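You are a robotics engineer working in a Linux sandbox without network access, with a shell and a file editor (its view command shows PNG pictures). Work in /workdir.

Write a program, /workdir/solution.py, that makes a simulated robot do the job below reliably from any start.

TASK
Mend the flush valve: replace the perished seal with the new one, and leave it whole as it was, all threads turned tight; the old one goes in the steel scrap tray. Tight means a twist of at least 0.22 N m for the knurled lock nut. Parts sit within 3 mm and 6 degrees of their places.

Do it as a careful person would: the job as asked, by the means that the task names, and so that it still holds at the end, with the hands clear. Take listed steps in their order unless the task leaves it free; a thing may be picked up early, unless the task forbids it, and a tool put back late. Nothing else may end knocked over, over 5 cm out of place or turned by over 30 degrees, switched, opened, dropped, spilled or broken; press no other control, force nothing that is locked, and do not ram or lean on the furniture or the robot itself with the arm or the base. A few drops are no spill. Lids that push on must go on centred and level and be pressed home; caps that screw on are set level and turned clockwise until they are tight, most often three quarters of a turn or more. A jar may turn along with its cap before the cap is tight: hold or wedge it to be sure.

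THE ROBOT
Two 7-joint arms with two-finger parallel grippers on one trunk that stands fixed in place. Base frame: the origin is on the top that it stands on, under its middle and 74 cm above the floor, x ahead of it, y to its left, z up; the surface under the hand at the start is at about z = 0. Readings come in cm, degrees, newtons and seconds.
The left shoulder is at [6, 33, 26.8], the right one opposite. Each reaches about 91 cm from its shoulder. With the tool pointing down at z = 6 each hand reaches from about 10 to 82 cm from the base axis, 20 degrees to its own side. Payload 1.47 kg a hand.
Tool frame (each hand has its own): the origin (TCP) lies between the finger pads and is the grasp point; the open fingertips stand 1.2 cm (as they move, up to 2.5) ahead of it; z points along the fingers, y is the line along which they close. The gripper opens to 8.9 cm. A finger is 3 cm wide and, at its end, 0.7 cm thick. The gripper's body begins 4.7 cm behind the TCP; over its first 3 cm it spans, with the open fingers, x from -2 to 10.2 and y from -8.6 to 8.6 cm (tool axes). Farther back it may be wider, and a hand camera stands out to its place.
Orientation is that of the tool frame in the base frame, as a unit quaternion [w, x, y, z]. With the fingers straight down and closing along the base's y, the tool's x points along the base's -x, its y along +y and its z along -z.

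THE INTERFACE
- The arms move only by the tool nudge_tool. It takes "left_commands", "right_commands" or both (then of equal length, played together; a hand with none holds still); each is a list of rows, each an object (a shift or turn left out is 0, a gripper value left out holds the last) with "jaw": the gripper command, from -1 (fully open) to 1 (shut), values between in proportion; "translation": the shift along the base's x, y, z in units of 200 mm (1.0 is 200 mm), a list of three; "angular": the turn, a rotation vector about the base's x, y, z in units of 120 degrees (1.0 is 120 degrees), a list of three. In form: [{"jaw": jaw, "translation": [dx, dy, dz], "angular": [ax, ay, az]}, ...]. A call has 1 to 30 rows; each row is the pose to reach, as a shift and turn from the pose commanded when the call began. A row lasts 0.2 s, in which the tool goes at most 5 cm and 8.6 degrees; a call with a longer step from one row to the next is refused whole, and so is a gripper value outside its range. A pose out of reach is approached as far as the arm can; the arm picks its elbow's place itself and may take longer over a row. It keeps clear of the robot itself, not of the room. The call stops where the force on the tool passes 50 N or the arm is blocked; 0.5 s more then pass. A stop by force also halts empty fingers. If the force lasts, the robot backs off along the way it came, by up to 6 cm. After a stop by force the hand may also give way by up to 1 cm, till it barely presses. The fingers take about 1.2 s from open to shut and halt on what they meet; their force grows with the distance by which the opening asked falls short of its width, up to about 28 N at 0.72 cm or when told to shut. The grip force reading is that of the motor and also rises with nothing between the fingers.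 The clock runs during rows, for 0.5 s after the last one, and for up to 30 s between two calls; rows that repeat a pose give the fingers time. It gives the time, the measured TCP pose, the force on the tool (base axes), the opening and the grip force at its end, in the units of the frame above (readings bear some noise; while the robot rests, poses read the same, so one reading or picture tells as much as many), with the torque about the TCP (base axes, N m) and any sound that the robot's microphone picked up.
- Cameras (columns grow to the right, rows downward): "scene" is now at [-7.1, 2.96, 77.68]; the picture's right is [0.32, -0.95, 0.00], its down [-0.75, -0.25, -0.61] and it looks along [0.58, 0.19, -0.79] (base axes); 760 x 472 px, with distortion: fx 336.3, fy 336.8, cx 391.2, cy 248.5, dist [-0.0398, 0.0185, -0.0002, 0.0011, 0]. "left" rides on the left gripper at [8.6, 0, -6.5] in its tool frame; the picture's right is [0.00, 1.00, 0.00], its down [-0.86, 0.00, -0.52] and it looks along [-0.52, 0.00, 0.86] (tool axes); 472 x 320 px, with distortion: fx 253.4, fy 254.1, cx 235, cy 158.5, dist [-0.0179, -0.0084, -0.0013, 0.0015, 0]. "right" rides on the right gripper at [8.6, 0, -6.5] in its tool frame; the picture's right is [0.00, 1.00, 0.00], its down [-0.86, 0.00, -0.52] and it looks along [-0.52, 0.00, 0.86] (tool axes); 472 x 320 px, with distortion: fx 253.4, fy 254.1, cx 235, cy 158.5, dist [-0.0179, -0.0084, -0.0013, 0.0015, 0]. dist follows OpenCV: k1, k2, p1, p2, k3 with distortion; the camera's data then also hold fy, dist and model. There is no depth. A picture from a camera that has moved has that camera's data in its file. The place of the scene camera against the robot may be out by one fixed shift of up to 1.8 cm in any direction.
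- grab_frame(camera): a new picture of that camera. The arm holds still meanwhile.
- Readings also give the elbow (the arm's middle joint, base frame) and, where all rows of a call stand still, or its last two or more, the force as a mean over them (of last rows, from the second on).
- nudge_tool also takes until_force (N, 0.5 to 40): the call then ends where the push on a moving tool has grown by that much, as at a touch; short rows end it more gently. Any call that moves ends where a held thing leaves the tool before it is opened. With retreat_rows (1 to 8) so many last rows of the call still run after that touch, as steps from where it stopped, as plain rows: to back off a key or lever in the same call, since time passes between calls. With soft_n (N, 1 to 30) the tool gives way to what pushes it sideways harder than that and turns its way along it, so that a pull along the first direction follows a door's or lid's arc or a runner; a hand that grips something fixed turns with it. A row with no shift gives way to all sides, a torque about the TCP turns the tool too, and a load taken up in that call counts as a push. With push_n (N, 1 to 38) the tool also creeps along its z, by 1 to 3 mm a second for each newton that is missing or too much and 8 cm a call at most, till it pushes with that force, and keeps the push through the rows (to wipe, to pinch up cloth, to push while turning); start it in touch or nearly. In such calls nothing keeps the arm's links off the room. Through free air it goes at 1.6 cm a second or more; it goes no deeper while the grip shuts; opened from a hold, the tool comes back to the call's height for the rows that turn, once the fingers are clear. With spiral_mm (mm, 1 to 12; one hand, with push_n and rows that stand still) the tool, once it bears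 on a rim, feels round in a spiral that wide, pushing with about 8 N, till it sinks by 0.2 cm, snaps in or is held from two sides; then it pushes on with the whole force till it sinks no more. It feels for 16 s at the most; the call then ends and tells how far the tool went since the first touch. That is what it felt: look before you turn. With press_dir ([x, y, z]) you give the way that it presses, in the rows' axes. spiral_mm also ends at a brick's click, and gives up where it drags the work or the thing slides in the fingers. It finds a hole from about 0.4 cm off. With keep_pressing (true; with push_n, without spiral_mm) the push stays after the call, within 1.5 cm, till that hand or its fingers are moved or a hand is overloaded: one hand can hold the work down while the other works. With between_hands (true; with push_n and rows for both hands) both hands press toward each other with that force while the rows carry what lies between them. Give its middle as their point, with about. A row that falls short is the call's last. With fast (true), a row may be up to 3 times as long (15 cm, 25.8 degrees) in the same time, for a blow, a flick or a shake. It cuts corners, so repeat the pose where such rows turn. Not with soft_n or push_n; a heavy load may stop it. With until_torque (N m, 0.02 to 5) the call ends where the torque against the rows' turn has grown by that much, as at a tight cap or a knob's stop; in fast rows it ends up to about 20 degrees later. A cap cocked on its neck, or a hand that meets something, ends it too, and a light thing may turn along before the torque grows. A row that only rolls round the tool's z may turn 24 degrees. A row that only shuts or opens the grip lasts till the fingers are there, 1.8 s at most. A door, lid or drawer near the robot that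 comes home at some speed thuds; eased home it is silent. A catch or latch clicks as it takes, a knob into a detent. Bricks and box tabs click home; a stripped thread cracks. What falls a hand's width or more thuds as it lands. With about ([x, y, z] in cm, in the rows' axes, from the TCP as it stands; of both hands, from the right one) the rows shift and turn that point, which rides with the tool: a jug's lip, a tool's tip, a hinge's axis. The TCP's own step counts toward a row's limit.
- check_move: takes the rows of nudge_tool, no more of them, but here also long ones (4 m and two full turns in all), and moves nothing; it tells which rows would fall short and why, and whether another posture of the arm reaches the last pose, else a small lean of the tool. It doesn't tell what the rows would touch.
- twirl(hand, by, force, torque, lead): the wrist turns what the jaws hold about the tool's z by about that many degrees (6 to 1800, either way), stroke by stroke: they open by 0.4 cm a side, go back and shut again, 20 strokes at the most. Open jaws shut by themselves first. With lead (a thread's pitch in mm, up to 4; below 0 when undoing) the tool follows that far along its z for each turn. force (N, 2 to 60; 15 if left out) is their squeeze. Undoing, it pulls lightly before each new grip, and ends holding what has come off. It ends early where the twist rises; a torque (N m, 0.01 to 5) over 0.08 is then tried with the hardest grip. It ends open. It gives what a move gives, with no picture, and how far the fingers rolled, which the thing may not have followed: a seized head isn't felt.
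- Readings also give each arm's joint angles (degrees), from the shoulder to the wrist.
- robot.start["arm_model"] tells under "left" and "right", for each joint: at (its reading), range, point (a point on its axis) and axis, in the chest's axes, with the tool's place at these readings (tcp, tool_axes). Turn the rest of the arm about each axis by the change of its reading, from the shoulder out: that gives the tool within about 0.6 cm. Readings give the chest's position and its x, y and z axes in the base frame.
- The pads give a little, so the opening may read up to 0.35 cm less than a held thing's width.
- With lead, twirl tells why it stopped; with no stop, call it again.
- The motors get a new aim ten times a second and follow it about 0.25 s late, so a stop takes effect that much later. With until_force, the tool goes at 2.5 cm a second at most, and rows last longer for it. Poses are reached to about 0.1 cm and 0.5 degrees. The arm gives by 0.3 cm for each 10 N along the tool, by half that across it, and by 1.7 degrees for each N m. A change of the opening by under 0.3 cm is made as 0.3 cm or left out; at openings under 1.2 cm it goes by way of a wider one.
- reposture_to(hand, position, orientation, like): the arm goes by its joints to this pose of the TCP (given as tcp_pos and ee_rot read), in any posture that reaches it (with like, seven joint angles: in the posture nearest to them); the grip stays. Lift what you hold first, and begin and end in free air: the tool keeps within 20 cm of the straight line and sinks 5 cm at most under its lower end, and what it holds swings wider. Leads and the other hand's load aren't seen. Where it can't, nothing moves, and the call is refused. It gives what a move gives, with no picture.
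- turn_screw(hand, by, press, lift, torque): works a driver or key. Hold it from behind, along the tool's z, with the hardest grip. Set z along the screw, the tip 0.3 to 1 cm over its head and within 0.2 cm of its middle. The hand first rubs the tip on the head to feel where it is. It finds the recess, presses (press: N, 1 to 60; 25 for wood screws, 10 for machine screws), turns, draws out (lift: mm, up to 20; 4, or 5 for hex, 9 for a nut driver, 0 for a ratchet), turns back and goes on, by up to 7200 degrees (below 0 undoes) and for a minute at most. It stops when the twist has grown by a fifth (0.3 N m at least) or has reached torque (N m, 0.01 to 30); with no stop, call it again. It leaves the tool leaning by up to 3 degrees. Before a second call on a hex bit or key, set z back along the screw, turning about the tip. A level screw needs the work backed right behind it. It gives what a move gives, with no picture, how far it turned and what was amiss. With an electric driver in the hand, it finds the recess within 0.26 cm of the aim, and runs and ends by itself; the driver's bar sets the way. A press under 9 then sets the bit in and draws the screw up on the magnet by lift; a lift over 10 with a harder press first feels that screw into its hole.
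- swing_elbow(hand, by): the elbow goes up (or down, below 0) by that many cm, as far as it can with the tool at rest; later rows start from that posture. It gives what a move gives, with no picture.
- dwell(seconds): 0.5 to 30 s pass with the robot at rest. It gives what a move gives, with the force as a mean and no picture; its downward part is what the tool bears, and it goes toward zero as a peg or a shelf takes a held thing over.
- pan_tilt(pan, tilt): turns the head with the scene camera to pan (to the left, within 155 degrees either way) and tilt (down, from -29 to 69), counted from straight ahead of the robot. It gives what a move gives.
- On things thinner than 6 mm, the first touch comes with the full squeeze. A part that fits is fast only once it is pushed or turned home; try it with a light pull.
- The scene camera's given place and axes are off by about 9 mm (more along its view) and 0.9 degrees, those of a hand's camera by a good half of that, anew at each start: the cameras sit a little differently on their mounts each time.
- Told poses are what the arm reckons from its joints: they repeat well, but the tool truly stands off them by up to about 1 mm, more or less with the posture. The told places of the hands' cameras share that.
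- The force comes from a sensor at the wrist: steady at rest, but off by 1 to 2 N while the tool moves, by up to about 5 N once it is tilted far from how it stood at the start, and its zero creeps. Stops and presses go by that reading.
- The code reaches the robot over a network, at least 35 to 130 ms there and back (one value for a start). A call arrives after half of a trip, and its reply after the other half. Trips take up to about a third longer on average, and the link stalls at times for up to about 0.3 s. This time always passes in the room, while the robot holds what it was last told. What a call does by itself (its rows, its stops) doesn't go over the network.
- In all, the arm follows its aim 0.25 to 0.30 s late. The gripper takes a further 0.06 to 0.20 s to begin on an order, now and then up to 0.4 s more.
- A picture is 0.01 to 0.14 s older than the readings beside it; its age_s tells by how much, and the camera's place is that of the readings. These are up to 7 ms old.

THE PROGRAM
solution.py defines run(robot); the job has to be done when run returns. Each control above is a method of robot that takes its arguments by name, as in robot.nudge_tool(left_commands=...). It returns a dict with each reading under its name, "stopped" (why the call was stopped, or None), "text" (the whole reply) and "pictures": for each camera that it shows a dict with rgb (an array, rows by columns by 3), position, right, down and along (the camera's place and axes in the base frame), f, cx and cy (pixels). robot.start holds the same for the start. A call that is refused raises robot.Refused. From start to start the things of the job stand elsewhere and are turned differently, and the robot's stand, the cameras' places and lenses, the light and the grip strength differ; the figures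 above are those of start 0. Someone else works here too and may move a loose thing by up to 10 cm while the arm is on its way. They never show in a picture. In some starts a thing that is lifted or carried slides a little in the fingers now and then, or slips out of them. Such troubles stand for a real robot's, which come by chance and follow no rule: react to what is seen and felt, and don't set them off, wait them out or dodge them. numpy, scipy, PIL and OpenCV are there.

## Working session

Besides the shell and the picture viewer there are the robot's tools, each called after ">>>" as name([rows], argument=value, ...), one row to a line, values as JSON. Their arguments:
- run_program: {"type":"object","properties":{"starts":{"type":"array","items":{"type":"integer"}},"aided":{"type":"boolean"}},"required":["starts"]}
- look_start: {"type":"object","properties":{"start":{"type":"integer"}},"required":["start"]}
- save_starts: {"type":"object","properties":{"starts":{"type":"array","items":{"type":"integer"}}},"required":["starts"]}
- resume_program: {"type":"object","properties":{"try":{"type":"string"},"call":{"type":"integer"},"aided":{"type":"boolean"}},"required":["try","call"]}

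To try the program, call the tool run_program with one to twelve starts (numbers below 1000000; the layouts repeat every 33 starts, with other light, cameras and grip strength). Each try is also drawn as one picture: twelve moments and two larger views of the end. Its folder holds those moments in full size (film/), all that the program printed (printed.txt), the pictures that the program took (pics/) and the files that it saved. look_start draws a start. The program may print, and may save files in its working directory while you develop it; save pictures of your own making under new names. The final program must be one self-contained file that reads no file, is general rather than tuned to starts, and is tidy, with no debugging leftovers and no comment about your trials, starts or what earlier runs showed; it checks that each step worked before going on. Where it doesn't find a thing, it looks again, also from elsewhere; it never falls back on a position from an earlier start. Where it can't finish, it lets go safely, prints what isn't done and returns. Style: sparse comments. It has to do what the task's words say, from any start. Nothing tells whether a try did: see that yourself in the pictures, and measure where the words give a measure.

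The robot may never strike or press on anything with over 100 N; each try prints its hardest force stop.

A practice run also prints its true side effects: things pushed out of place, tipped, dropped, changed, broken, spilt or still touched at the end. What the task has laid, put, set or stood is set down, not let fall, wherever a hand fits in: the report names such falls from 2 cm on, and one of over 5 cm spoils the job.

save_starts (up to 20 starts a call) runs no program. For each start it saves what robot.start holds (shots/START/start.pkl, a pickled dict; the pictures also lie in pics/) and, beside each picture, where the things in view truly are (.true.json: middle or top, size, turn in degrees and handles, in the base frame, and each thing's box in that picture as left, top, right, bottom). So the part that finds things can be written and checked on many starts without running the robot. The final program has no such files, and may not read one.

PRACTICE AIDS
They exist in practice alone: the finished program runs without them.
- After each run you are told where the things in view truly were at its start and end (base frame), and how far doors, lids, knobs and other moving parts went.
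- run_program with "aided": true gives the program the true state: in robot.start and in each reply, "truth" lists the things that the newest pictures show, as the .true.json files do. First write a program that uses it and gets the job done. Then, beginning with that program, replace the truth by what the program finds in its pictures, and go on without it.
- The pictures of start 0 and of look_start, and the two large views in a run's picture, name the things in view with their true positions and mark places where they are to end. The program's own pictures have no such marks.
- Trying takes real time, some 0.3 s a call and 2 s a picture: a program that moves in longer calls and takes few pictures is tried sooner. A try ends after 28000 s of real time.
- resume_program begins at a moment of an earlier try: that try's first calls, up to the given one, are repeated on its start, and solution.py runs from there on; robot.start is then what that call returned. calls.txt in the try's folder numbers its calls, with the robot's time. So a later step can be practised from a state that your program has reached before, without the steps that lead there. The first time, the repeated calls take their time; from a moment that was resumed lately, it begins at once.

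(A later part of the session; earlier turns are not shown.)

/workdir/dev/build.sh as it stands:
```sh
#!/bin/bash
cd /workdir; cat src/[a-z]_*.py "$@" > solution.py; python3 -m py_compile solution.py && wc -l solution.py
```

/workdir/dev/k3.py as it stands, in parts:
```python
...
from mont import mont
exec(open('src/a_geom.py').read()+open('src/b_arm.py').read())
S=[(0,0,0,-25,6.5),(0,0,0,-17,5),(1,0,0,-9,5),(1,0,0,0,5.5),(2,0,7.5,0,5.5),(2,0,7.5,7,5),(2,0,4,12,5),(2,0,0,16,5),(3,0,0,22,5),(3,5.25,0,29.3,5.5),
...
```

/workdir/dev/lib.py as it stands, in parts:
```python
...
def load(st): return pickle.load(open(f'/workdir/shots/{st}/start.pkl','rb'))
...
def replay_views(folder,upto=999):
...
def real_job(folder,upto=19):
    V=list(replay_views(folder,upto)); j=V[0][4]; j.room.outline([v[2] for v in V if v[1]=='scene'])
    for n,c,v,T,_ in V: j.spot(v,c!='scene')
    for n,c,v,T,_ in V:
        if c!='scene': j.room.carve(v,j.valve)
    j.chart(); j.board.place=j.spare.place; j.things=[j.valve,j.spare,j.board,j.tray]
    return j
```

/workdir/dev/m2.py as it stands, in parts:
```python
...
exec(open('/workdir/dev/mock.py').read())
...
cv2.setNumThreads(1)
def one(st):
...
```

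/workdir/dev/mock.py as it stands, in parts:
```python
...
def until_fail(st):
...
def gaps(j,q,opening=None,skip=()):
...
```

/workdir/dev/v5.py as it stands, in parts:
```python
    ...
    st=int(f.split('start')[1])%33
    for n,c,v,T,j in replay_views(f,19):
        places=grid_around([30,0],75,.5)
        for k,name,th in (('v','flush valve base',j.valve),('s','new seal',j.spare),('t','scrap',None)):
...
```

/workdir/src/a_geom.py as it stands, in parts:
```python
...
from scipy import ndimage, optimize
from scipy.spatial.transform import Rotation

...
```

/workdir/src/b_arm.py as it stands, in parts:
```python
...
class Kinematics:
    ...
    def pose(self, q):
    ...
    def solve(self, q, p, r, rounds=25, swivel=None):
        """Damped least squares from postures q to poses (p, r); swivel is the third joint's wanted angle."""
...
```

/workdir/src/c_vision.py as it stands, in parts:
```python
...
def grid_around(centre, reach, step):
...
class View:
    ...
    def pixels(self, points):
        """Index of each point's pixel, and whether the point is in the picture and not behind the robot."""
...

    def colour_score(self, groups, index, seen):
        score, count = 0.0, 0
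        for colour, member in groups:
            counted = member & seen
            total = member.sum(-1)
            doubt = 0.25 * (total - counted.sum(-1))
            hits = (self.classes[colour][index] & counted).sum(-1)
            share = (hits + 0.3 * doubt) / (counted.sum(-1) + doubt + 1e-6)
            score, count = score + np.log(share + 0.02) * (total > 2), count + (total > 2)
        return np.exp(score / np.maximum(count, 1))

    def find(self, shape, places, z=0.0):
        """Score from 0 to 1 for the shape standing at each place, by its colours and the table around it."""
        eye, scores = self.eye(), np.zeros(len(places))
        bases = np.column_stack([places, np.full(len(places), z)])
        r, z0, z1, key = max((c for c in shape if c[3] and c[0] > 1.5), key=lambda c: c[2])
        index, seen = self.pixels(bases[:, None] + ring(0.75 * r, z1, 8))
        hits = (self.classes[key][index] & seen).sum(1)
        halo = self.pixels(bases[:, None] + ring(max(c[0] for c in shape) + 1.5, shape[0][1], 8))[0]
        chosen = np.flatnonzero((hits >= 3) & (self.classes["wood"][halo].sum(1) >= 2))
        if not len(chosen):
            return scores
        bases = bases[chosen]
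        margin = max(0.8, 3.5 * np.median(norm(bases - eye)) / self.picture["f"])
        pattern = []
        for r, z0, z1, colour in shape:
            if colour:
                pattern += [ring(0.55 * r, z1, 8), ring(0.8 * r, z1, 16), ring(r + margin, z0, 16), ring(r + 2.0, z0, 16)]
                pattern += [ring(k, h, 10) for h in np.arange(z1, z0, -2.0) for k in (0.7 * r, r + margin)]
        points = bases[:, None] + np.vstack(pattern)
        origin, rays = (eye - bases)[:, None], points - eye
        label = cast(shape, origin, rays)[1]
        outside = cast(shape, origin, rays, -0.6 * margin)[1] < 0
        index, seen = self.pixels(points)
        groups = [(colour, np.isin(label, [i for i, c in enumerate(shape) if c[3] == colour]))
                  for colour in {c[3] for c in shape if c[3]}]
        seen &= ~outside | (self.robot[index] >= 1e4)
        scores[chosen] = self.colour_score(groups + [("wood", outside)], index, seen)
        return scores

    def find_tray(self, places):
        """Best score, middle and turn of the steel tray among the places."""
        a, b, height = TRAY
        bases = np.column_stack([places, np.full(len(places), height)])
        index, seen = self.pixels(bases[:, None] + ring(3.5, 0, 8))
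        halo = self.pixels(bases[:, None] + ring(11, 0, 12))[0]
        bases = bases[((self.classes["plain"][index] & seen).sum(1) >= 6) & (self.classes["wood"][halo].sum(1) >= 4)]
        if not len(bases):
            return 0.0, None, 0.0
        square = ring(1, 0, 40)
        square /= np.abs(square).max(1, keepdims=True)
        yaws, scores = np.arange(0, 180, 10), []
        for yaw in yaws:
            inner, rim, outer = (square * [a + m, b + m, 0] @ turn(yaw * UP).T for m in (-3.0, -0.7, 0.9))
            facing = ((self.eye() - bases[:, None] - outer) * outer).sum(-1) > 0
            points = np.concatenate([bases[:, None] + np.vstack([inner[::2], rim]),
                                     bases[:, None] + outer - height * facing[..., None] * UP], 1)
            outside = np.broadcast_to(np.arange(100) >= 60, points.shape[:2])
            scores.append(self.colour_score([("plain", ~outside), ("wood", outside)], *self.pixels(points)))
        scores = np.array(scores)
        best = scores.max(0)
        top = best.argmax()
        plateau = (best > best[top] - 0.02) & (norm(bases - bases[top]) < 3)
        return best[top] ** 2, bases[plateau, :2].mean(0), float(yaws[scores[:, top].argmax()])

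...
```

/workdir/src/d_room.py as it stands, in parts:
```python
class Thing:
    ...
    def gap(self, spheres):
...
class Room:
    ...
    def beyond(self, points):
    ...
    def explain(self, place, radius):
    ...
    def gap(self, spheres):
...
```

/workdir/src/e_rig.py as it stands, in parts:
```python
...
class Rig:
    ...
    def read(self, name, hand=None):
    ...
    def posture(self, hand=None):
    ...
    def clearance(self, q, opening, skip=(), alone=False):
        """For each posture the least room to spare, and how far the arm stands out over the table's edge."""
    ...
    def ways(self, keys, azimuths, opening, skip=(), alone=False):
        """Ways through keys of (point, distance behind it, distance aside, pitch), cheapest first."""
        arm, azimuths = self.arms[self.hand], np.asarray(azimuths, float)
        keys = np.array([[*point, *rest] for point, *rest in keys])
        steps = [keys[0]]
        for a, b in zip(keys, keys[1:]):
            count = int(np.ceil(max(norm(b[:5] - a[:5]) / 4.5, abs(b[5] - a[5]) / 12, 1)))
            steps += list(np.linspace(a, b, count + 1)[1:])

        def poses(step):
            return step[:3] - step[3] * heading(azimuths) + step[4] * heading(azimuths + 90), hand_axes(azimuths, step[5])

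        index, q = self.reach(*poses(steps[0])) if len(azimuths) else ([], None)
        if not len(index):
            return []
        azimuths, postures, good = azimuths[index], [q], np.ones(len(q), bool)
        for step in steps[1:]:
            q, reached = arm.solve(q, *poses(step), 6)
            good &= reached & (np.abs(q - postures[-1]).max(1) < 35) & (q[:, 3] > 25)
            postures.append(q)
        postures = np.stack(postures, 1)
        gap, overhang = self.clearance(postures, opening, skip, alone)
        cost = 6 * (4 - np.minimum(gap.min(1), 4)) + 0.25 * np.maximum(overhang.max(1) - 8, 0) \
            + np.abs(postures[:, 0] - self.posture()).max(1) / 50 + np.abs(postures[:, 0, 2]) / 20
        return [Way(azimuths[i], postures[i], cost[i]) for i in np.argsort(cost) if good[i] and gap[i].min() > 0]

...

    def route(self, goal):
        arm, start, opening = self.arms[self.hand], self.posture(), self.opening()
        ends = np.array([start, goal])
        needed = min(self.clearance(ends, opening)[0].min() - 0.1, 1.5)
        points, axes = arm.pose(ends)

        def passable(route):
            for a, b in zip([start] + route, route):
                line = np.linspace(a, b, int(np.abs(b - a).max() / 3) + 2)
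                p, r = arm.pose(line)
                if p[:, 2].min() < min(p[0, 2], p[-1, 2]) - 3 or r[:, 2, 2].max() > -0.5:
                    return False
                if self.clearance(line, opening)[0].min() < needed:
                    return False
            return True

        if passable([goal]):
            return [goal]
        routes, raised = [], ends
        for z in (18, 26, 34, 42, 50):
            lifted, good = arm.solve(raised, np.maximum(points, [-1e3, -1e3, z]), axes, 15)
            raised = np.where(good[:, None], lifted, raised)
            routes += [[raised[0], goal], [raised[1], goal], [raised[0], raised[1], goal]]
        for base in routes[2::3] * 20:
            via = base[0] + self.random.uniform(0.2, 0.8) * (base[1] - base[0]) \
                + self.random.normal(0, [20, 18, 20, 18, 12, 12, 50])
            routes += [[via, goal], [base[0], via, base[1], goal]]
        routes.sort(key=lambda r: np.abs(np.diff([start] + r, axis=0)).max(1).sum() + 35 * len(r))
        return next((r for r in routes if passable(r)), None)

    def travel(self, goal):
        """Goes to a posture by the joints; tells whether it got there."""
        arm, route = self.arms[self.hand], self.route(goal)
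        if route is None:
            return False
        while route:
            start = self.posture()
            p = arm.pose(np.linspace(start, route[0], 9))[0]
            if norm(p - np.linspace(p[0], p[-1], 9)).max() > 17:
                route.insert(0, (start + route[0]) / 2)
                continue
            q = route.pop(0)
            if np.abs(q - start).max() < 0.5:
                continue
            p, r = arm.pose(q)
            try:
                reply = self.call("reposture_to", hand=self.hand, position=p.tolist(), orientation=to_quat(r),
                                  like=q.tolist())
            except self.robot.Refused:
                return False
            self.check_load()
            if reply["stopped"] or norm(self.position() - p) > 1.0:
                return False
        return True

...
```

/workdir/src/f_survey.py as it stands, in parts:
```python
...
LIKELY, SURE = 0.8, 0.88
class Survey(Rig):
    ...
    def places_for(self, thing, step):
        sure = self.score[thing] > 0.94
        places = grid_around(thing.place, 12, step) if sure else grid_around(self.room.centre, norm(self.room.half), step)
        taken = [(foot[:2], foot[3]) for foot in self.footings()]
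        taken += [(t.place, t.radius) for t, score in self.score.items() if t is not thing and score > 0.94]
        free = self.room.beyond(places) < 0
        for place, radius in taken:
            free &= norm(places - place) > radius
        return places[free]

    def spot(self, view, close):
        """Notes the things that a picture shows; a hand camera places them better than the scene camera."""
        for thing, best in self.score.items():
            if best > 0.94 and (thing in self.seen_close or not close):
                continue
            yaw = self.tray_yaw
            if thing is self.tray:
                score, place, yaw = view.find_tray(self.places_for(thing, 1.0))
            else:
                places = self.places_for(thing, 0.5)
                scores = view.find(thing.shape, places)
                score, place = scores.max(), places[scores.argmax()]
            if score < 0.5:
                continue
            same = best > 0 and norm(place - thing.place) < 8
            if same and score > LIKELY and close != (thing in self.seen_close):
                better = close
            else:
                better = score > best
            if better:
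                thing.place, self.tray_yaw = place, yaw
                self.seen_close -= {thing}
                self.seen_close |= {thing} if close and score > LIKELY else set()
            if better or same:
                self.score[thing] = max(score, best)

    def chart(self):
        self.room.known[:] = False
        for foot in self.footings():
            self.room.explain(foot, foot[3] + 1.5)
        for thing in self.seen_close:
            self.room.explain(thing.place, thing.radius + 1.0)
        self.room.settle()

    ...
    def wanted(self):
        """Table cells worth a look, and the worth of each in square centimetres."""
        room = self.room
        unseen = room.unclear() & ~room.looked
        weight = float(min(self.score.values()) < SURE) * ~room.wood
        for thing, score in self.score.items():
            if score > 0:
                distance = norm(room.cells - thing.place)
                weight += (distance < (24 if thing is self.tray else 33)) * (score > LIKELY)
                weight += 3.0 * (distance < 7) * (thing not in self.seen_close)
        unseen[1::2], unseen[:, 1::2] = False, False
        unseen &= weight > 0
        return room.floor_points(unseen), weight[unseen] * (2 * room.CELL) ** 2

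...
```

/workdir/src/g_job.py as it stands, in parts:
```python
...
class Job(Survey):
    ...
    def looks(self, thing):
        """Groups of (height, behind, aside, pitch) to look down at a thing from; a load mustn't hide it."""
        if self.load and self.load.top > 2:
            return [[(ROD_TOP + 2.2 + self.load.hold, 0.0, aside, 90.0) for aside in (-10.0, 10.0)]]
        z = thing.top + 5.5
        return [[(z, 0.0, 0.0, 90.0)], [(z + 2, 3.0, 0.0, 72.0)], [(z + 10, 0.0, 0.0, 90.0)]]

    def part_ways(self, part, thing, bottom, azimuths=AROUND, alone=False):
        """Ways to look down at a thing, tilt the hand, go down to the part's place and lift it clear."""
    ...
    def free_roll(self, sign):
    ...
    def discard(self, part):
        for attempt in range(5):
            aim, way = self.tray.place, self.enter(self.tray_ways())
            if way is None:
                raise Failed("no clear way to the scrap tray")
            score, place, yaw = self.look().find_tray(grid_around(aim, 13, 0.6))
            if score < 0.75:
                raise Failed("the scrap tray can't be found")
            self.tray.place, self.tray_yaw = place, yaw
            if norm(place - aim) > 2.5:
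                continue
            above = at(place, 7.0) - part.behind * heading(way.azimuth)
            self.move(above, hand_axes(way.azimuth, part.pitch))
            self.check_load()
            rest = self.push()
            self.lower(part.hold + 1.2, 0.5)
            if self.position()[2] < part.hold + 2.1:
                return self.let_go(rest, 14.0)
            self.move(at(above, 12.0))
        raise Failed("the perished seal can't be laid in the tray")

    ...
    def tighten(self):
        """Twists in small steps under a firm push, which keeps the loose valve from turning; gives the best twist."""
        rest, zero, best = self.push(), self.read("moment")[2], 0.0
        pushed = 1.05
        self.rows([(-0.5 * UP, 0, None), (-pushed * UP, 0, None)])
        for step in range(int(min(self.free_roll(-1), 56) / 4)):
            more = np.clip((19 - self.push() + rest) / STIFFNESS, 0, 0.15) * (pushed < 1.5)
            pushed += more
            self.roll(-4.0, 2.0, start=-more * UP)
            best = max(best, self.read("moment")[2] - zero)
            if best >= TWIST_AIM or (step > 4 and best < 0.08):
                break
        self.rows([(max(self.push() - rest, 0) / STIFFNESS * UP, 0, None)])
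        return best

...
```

View /tmp/room.png

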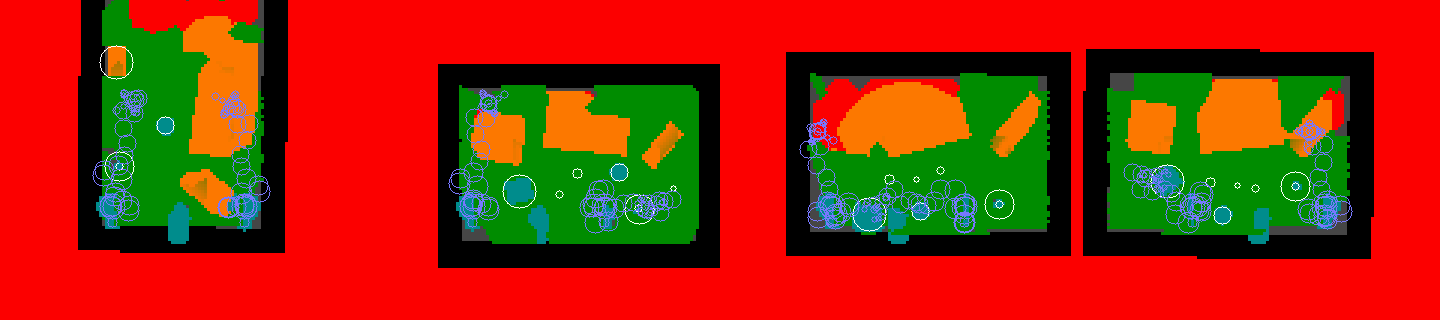

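```bash
cd /workdir; python3 - <<'E'
s=open('src/e_rig.py').read()
a=s.index("    def route"); b=s.index("    def travel")
s=s[:a]+'''    def waypoints(self, ends):
        """Postures above the two ends, and others strewn between those."""
        arm, raised, levels = self.arms[self.hand], ends, []
        points, axes = arm.pose(ends)
        for z in (14, 20, 27, 35, 42, 50):
            lifted, good = arm.solve(raised, np.maximum(points, [-1e3, -1e3, z]), axes, 15)
            raised = np.where(good[:, None], lifted, raised)
            levels.append(raised)
        pairs = np.array(levels)[self.random.integers(0, len(levels), 500)]
        strewn = pairs[:, 0] + self.random.uniform(0, 1, (500, 1)) * (pairs[:, 1] - pairs[:, 0])
        strewn += self.random.normal(0, [16, 16, 16, 16, 12, 12, 35], strewn.shape)
        return np.vstack([np.unique(np.vstack(levels).round(), axis=0), strewn])

    def route(self, goal):
        """The quickest chain of straight joint moves that keeps clear, or None."""
        arm, opening = self.arms[self.hand], self.opening()
        ends = np.array([self.posture(), goal])
        needed = np.minimum(self.clearance(ends, opening)[0] - 0.15, 1.5)

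        def passable(a, b, needed):
            line = np.linspace(a, b, int(np.abs(b - a).max() / 3) + 2)
            p, r = arm.pose(line)
            if p[:, 2].min() < min(p[0, 2], p[-1, 2]) - 3 or r[:, 2, 2].max() > -0.5:
                return False
            return self.clearance(line, opening)[0].min() >= needed

        if passable(*ends, needed.min()):
            return [goal]
        nodes = self.waypoints(ends)
        usable = (self.clearance(nodes, opening)[0] > needed.min() + 0.1) & (arm.pose(nodes)[1][:, 2, 2] < -0.6)
        nodes = np.vstack([ends, nodes[usable][:90]])
        apart = np.abs(nodes[:, None] - nodes)
        cost = 40 + apart.max(-1) + 0.1 * apart.sum(-1)
        cost[0, 1] = cost[1, 0] = 0
        checked = set()
        for attempt in range(1200):
            before = csgraph.dijkstra(cost, indices=1, return_predecessors=True)[1]
            if before[0] < 0:
                return None
            path = [0]
            while path[-1] != 1:
                path.append(before[path[-1]])
            for i, k in sorted(set(zip(path, path[1:])) - checked):
                if not passable(nodes[i], nodes[k], needed.min()):
                    cost[i, k] = cost[k, i] = 0
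                    break
                checked.add((i, k))
            else:
                return list(nodes[path[1:]])
        return None

'''+s[b:]
s=s.replace("needed = np.minimum(self.clearance(ends, opening)[0] - 0.15, 1.5)","needed = min(self.clearance(ends, opening)[0].min() - 0.15, 1.5)").replace("def passable(a, b, needed):","def passable(a, b):").replace("passable(*ends, needed.min())","passable(*ends)").replace("needed.min() + 0.1","needed + 0.1").replace("passable(nodes[i], nodes[k], needed.min())","passable(nodes[i], nodes[k])")
open('src/e_rig.py','w').write(s)
s=open('src/a_geom.py').read()
s=s.replace("from scipy.spatial","from scipy.sparse import csgraph\nfrom scipy.spatial")
open('src/a_geom.py','w').write(s)
s=open('src/c_vision.py').read()
s=s.replace("def find_tray(self, places):","def find_tray(self, places, room):")
s=s.replace('''            scores.append(self.colour_score([("plain", ~outside), ("wood", outside)], *self.pixels(points)))
''','''            index, seen = self.pixels(points)
            seen &= ~outside | (room.beyond(self.on_table(points)) < -2.5)
            scores.append(self.colour_score([("plain", ~outside), ("wood", outside)], index, seen))
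''')
s=s.replace('''    def colour_score(self''','''    def on_table(self, points):
        eye = self.eye()
        return eye + (points - eye) * eye[2] / (eye[2] - points[..., 2:])

    def colour_score(self''')
open('src/c_vision.py','w').write(s)
s=open('src/f_survey.py').read()
s=s.replace("view.find_tray(self.places_for(thing, 1.0))","view.find_tray(self.places_for(thing, 1.0), self.room)")
s=s.replace("free = self.room.beyond(places) < 0","free = self.room.beyond(places) < -2")
s=s.replace('''        for thing in self.seen_close:
            self.room.explain(thing.place, thing.radius + 1.0)
''','''        for thing, score in self.score.items():
            if score > LIKELY:
                self.room.explain(thing.place, thing.radius + (1.0 if thing in self.seen_close else 3.0))
''')
open('src/f_survey.py','w').write(s)
s=open('src/g_job.py').read()
s=s.replace("find_tray(grid_around(aim, 13, 0.6))","find_tray(grid_around(aim, 13, 0.6), self.room)")
open('src/g_job.py','w').write(s)
s=open('dev/v5.py').read()
s=s.replace("    for n,c,v,T,j in replay_views(f,19):\n        places=grid_around([30,0],75,.5)","    room=real_job(f).room\n    for n,c,v,T,j in replay_views(f,19):\n        places=grid_around([30,0],75,.5); places=places[room.beyond(places)<-2]").replace("[::2])","[::2],room)").replace("[::4])","[::4],room)")
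open('dev/v5.py','w').write(s)
E
python3 dev/v5.py 'runs/02[12]_*' | tail -2 & 
cat > /tmp/d.py <<'E'
exec(open('/workdir/dev/mock.py').read())
m,j=until_fail(13)
if j.load:
    ld=j.load; j.load=None; W=j.part_ways(j.old,j.valve,3.2); print(len(W)); j.load=ld
    for w in W: print(w.azimuth,j.clearance(w.postures,6.,[j.valve])[0].round(1),gaps(j,w.postures,6.,[j.valve]))
E
python3 /tmp/d.py; wait;  python3 dev/m2.py 7 10 17 27; grep wind_back.roll /tmp/m/7/log.txt | head -2;  grep unscrew.roll /tmp/m/7/log.txt | head -3
```

```text
13 FAILED no clear way to the valve
5
60.0 [0.5 1.  1.5 1.9 2.2 2.2 2.2 2.2 2.2 2.2 2.2 2.2 2.2] {'room': 0.5}
60.0 [0.4 1.  1.6 1.9 2.2 2.2 2.2 2.2 2.1 2.2 2.2 2.2 2.2] {'room': 0.4}
75.0 [0.  0.2 0.5 0.8 1.1 1.1 0.9 0.8 0.6 0.7 0.9 1.1 1.1] {'room': 0.0}
75.0 [0.  0.2 0.5 0.8 1.1 1.1 0.9 0.8 0.6 0.7 0.9 1.1 1.1] {'room': 0.0}
75.0 [0.  0.2 0.5 0.8 1.1 1.1 0.9 0.8 0.6 0.7 0.9 1.1 1.1] {'room': 0.0}
t true [0.94 0.98 1.01 1.04] [(0.88, '022_start5', 6, 'scene'), (0.93, '022_start3', 10, 'right'), (0.94, '021_start1', 12, 'left'), (0.94, '022_start7', 6, 'scene'), (0.96, '021_start27', 18, 'left')]
  false [(0.86, '022_start9', 0, 'right', [38.0, 15.0]), (0.83, '022_start13', 0, 'right', [63.0, -65.0]), (0.82, '021_start0', 14, 'left', [11.0, 34.0]), (0.82, '021_start17', 0, 'right', [72.0, -48.0]), (0.82, '021_start27', 0, 'left', [73.0, 39.0]), (0.81, '021_start0', 12, 'left', [8.0, 32.0])]
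7 OK r calls 581 sim 748.6 real 28 {'mast': (1.4, 119)}
10 OK l calls 202 sim 335.5 real 18 {'box0': (2.1, 165)}
17 OK r calls 236 sim 383.8 real 20 {'mast': (1.3, 201)}
27 OK l calls 224 sim 365.6 real 18 {'box0': (1.5, 93)}
36 t=40.7 unscrew.wind_back.roll R p[3.00 -19.38 17.15] az-170 F[0.0 0.0 0.0] Mz0.000 w4.40
39 t=46.6 unscrew.wind_back.roll R p[3.00 -19.38 17.22] az-170 F[0.0 0.0 0.0] Mz0.000 w4.40
34 t=36.7 unscrew.roll R p[3.02 -19.39 17.10] az-72 F[0.0 0.0 0.4] Mz0.000 w3.30
35 t=38.3 unscrew.roll R p[3.01 -19.39 17.12] az-10 F[0.0 0.0 0.4] Mz0.000 w3.30
38 t=44.3 unscrew.roll R p[3.00 -19.39 17.21] az-10 F[0.0 0.0 0.0] Mz0.000 w3.30
```

```bash
cd /workdir; python3 - <<'E'
s=open('src/g_job.py').read()
s=s.replace("if self.load and self.load.top > 2:","if self.load in (self.housing, self.tube):")
open('src/g_job.py','w').write(s)
s=open('src/e_rig.py').read()
s=s.replace('''        cost = 6 * (4 - np.minimum(gap.min(1), 4)) + 0.25 * np.maximum(overhang.max(1) - 8, 0) \\
''','''        gap = gap.min(1)
        cost = 6 * (4 - np.minimum(gap, 4)) + 30 * (gap < 0) + 0.25 * np.maximum(overhang.max(1) - 8, 0) \\
''').replace("if good[i] and gap[i].min() > 0]","if good[i] and gap[i] > -0.7]")
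open('src/e_rig.py','w').write(s)
E
awk '{print $3}' /tmp/m/7/log.txt | sort | uniq -c | sort -rn | head -5; grep screw_on /tmp/m/7/log.txt | sed -n 1,16p | cut -c1-150
```

```text
    105 screw_on.wind_back.roll
    105 screw_on.wind_back.grip
     90 screw_on.tighten
     60 screw_on.roll
     17 unscrew.roll
209 t=319.9 screw_on.stand_over.enter.travel R p[3.00 -19.38 21.60] az-120 F[0.0 0.0 0.0] Mz0.000 w3.30 q[82 -81 13 167 13 94 25]
210 t=320.0 screw_on.stand_over.locate.look right
211 t=320.8 screw_on.thread_on.move R p[3.03 -19.39 20.10] az-120 F[0.0 0.0 0.0] Mz0.000 w3.30
212 t=321.6 screw_on.thread_on.move R p[3.00 -19.38 19.60] az-120 F[0.0 0.0 0.0] Mz0.000 w3.30
213 t=323.4 screw_on.thread_on.lower.move R p[3.00 -19.38 18.00] az-120 F[0.0 0.0 0.3] Mz0.000 w3.30
214 t=324.2 screw_on.thread_on.lower.move R p[3.00 -19.38 17.83] az-120 F[0.0 0.0 3.4] Mz0.000 w3.30 >> force
215 t=325.0 screw_on R p[3.00 -19.38 17.98] az-120 F[0.0 0.0 0.6] Mz0.000 w3.30
216 t=326.6 screw_on.roll R p[3.01 -19.38 17.96] az-170 F[0.0 0.0 1.2] Mz0.000 w3.30
217 t=329.0 screw_on.wind_back.roll R p[3.00 -19.38 18.01] az-10 F[0.0 0.0 0.0] Mz0.000 w4.40
218 t=330.1 screw_on.wind_back.grip R p[3.00 -19.38 18.01] az-10 F[0.0 0.0 0.0] Mz0.000 w3.30
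219 t=332.5 screw_on.roll R p[3.00 -19.38 17.95] az-170 F[0.0 0.0 -0.0] Mz0.000 w3.30
220 t=334.9 screw_on.wind_back.roll R p[3.00 -19.39 17.94] az-20 F[0.0 0.0 0.0] Mz0.000 w4.40
221 t=336.0 screw_on.wind_back.grip R p[3.00 -19.39 17.94] az-20 F[0.0 0.0 0.0] Mz0.000 w3.30
222 t=338.4 screw_on.roll R p[3.01 -19.39 17.88] az-170 F[0.0 0.0 -0.0] Mz0.000 w3.30
223 t=340.8 screw_on.wind_back.roll R p[3.00 -19.38 17.88] az-20 F[0.0 0.0 0.0] Mz0.000 w4.40
224 t=342.0 screw_on.wind_back.grip R p[3.00 -19.38 17.88] az-20 F[0.0 0.0 0.0] Mz0.000 w3.30
```

```bash
cd /workdir; python3 - <<'E'
s=open('src/g_job.py').read()
s=s.replace('''        pushed = 1.05
''','''        pushed, room = 1.05, min(self.free_roll(-1), 56)
''').replace("range(int(min(self.free_roll(-1), 56) / 4))","range(int(room / 4))")
open('src/g_job.py','w').write(s)
E
python3 dev/m2.py 7 13; dev/build.sh dev/log.py
```

```text
7 OK r calls 272 sim 429.3 real 22 {'mast': (1.4, 119)}
13 OK r calls 268 sim 422.3 real 22 {'box0': (0.5, 113)}
1551 solution.py
```

>>> run_program(starts=[0,17,15], aided=true)

```text
start 0: the program ran to its end; ended at 383 s after 223 calls; force stops 0; side effects: none; picture: runs/023_start0/film.png
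truly, at the start (base frame, cm): flush valve base middle [48.2, 24.7, 8.1], turned 177.0 degrees; new seal middle [25.1, 28.5, 2.3], turned 179.0 degrees; overflow tube middle [48.2, 24.7, 8.2], turned 177.0 degrees; valve float middle [48.2, 24.7, 6.0], turned 177.0 degrees; valve housing middle [48.2, 24.7, 7.8], turned 177.0 degrees; knurled lock nut middle [48.2, 24.7, 15.2], turned 177.0 degrees; perished seal middle [48.2, 24.7, 3.5], turned 177.0 degrees; scrap top [78.9, 28.2, 0.4], turned 154.0 degrees; valve leaflet middle [53.8, -13.7, 13.3], turned 172.0 degrees; seal board middle [25.1, 28.5, 1.4], turned 179.0 degrees; small t-shirt middle [13.9, -12.8, 3.2], its own corners (two of the hem, then the upper outer ends) [[13.5, -4.9, 0.1], [14.3, -12.1, 0.1], [4.1, -17.7, 0.1], [21.6, -7.3, 0.1]], the middle of its top edge [11.7, -21.2, 0.5], 21% lying open
truly, at the end (base frame, cm): flush valve base middle [48.9, 24.7, 8.1], turned 166.0 degrees; new seal middle [49.0, 24.8, 3.5], turned 141.0 degrees; valve housing middle [48.9, 24.7, 7.8], turned 165.0 degrees; knurled lock nut middle [48.9, 24.7, 15.2], turned -93.0 degrees; perished seal middle [79.1, 28.2, 0.7], turned 54.0 degrees; scrap top [78.9, 28.2, 0.4], turned 154.0 degrees; valve leaflet middle [53.8, -13.7, 13.3], turned 172.0 degrees; candle middle [40.0, -59.0, 29.8], turned 180.0 degrees; steel scrap tray middle [78.9, 28.2, 1.4], turned 154.0 degrees
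The seal is replaced and the lock nut is tight.
calls 223 sim 382.8 real 811

start 17: the program ran to its end; ended at 470 s after 274 calls; force stops 0; side effects: none; picture: runs/023_start17/film.png
truly, at the start (base frame, cm): flush valve base middle [3.6, -11.0, 8.1], turned 178.0 degrees; new seal middle [7.2, -50.4, 2.3], turned -62.0 degrees; valve housing middle [3.6, -11.0, 7.8], turned 178.0 degrees; knurled lock nut middle [3.6, -11.0, 15.2], turned 178.0 degrees; scrap top [1.3, 14.8, 0.4], turned -99.0 degrees; valve leaflet middle [44.7, -13.5, 13.3], turned -75.0 degrees; small t-shirt middle [42.8, -56.1, 3.2], its own corners (two of the hem, then the upper outer ends) [[34.9, -56.5, 0.1], [42.1, -55.7, 0.1], [47.7, -65.9, 0.1], [37.3, -48.4, 0.1]], the middle of its top edge [51.2, -58.3, 0.5], 21% lying open; purple towel middle [40.8, 22.3, 1.8], its own corners [[38.6, 29.0, 0.3], [31.6, 14.3, 0.3], [52.6, 12.5, 0.3], [40.6, 27.7, 4.8]], 32% lying open; seal board middle [7.2, -50.4, 1.4], turned -62.0 degrees
truly, at the end (base frame, cm): flush valve base middle [3.8, -10.9, 8.1], turned -179.0 degrees; valve housing middle [3.9, -10.9, 7.8], turned -179.0 degrees; knurled lock nut middle [3.8, -10.9, 15.2], turned -25.0 degrees; perished seal middle [1.3, 14.7, 0.7], turned -171.0 degrees; scrap top [1.3, 14.9, 0.4], turned -99.0 degrees; steel scrap tray middle [1.3, 14.9, 1.4], turned -99.0 degrees; purple towel middle [40.8, 22.3, 1.8], its own corners [[38.6, 29.0, 0.3], [31.6, 14.3, 0.3], [52.6, 12.5, 0.3], [40.6, 27.7, 4.8]], 32% lying open
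The seal is replaced and the lock nut is tight.
calls 274 sim 469.6 real 966

start 15: the program ran to its end; ended at 67 s after 41 calls; force stops 0; side effects: fv nut is still touched; picture: runs/023_start15/film.png
truly, at the start (base frame, cm): flush valve base middle [21.1, -23.6, 8.1], turned -127.0 degrees; valve housing middle [21.1, -23.6, 7.8], turned -127.0 degrees; knurled lock nut middle [21.1, -23.6, 15.2], turned -127.0 degrees; perished seal middle [21.1, -23.6, 3.5], turned -127.0 degrees; scrap top [13.4, 10.4, 0.4], turned -68.0 degrees; small t-shirt middle [42.8, -56.1, 3.2], its own corners (two of the hem, then the upper outer ends) [[34.9, -56.5, 0.1], [42.1, -55.7, 0.1], [47.7, -65.9, 0.1], [37.3, -48.4, 0.1]], the middle of its top edge [51.2, -58.3, 0.5], 21% lying open; valve leaflet middle [46.1, -18.3, 13.3], turned -83.0 degrees; seal board middle [13.8, -51.9, 1.4], turned -119.0 degrees; purple towel middle [40.8, 22.3, 1.8], its own corners [[38.6, 29.0, 0.3], [31.6, 14.3, 0.3], [52.6, 12.5, 0.3], [40.6, 27.7, 4.8]], 32% lying open
truly, at the end (base frame, cm): flush valve base middle [21.0, -23.4, 8.1], turned -103.0 degrees; new seal middle [13.8, -51.9, 2.3], turned -119.0 degrees; overflow tube middle [21.0, -23.4, 8.2], turned -103.0 degrees; valve float middle [21.0, -23.4, 6.0], turned -103.0 degrees; valve housing middle [21.0, -23.4, 7.8], turned -103.0 degrees; knurled lock nut middle [21.0, -23.4, 15.4], turned 13.0 degrees; perished seal middle [21.0, -23.4, 3.5], turned -103.0 degrees; scrap top [13.4, 10.4, 0.4], turned -68.0 degrees; valve leaflet middle [46.1, -18.3, 13.3], turned -83.0 degrees; seal board middle [13.8, -51.9, 1.4], turned -119.0 degrees; steel scrap tray middle [13.4, 10.4,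 1.4], turned -68.0 degrees; purple towel middle [40.8, 22.3, 1.8], its own corners [[38.6, 29.0, 0.3], [31.6, 14.3, 0.3], [52.6, 12.5, 0.3], [40.6, 27.7, 4.8]], 32% lying open; small t-shirt middle [42.8, -56.1, 3.2], its own corners (two of the hem, then the upper outer ends) [[34.9, -56.5, 0.1], [42.1, -55.7, 0.1], [47.7, -65.9, 0.1], [37.3, -48.4, 0.1]], the middle of its top edge [51.2, -58.3, 0.5], 21% lying open
Traceback (most recent call last):
  File "solution.py", line 1543, in run
    real_run(log)
    ~~~~~~~~^^^^^
  File "solution.py", line 1430, in run
    job.mend()
    ~~~~~~~~^^
  File "solution.py", line 1417, in mend
    self.unscrew()
    ~~~~~~~~~~~~^^
  File "solution.py", line 1219, in unscrew
    if not self.wind_back(1, z):
           ~~~~~~~~~~~~~~^^^^^^
  File "solution.py", line 1180, in wind_back
    self.roll(-sign * self.free_roll(-sign), before=[(0, 0, 4.4)], shift=shift)
    ~~~~~~~~~^^^^^^^^^^^^^^^^^^^^^^^^^^^^^^^^^^^^^^^^^^^^^^^^^^^^^^^^^^^^^^^^^^
  File "solution.py", line 1148, in roll
    return self.rows(list(before) + rows + after, **options)
           ~~~~~~~~~^^^^^^^^^^^^^^^^^^^^^^^^^^^^^^^^^^^^^^^^
  File "solution.py", line 654, in rows
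    return bool(self.call("nudge_tool", **{self.hand + "_commands": commands}, **options)["stopped"])
                ~~~~~~~~~^^^^^^^^^^^^^^^^^^^^^^^^^^^^^^^^^^^^^^^^^^^^^^^^^^^^^^^^^^^^^^^^
  File "solution.py", line 604, in call
    reply = getattr(self.robot, control)(**arguments)
  File "solution.py", line 1483, in call
    rep = getattr(s.r, name)(**kw)
Refused: row 2 steps farther than a row can; nothing moved

calls 41 sim 66.7 real 153
```

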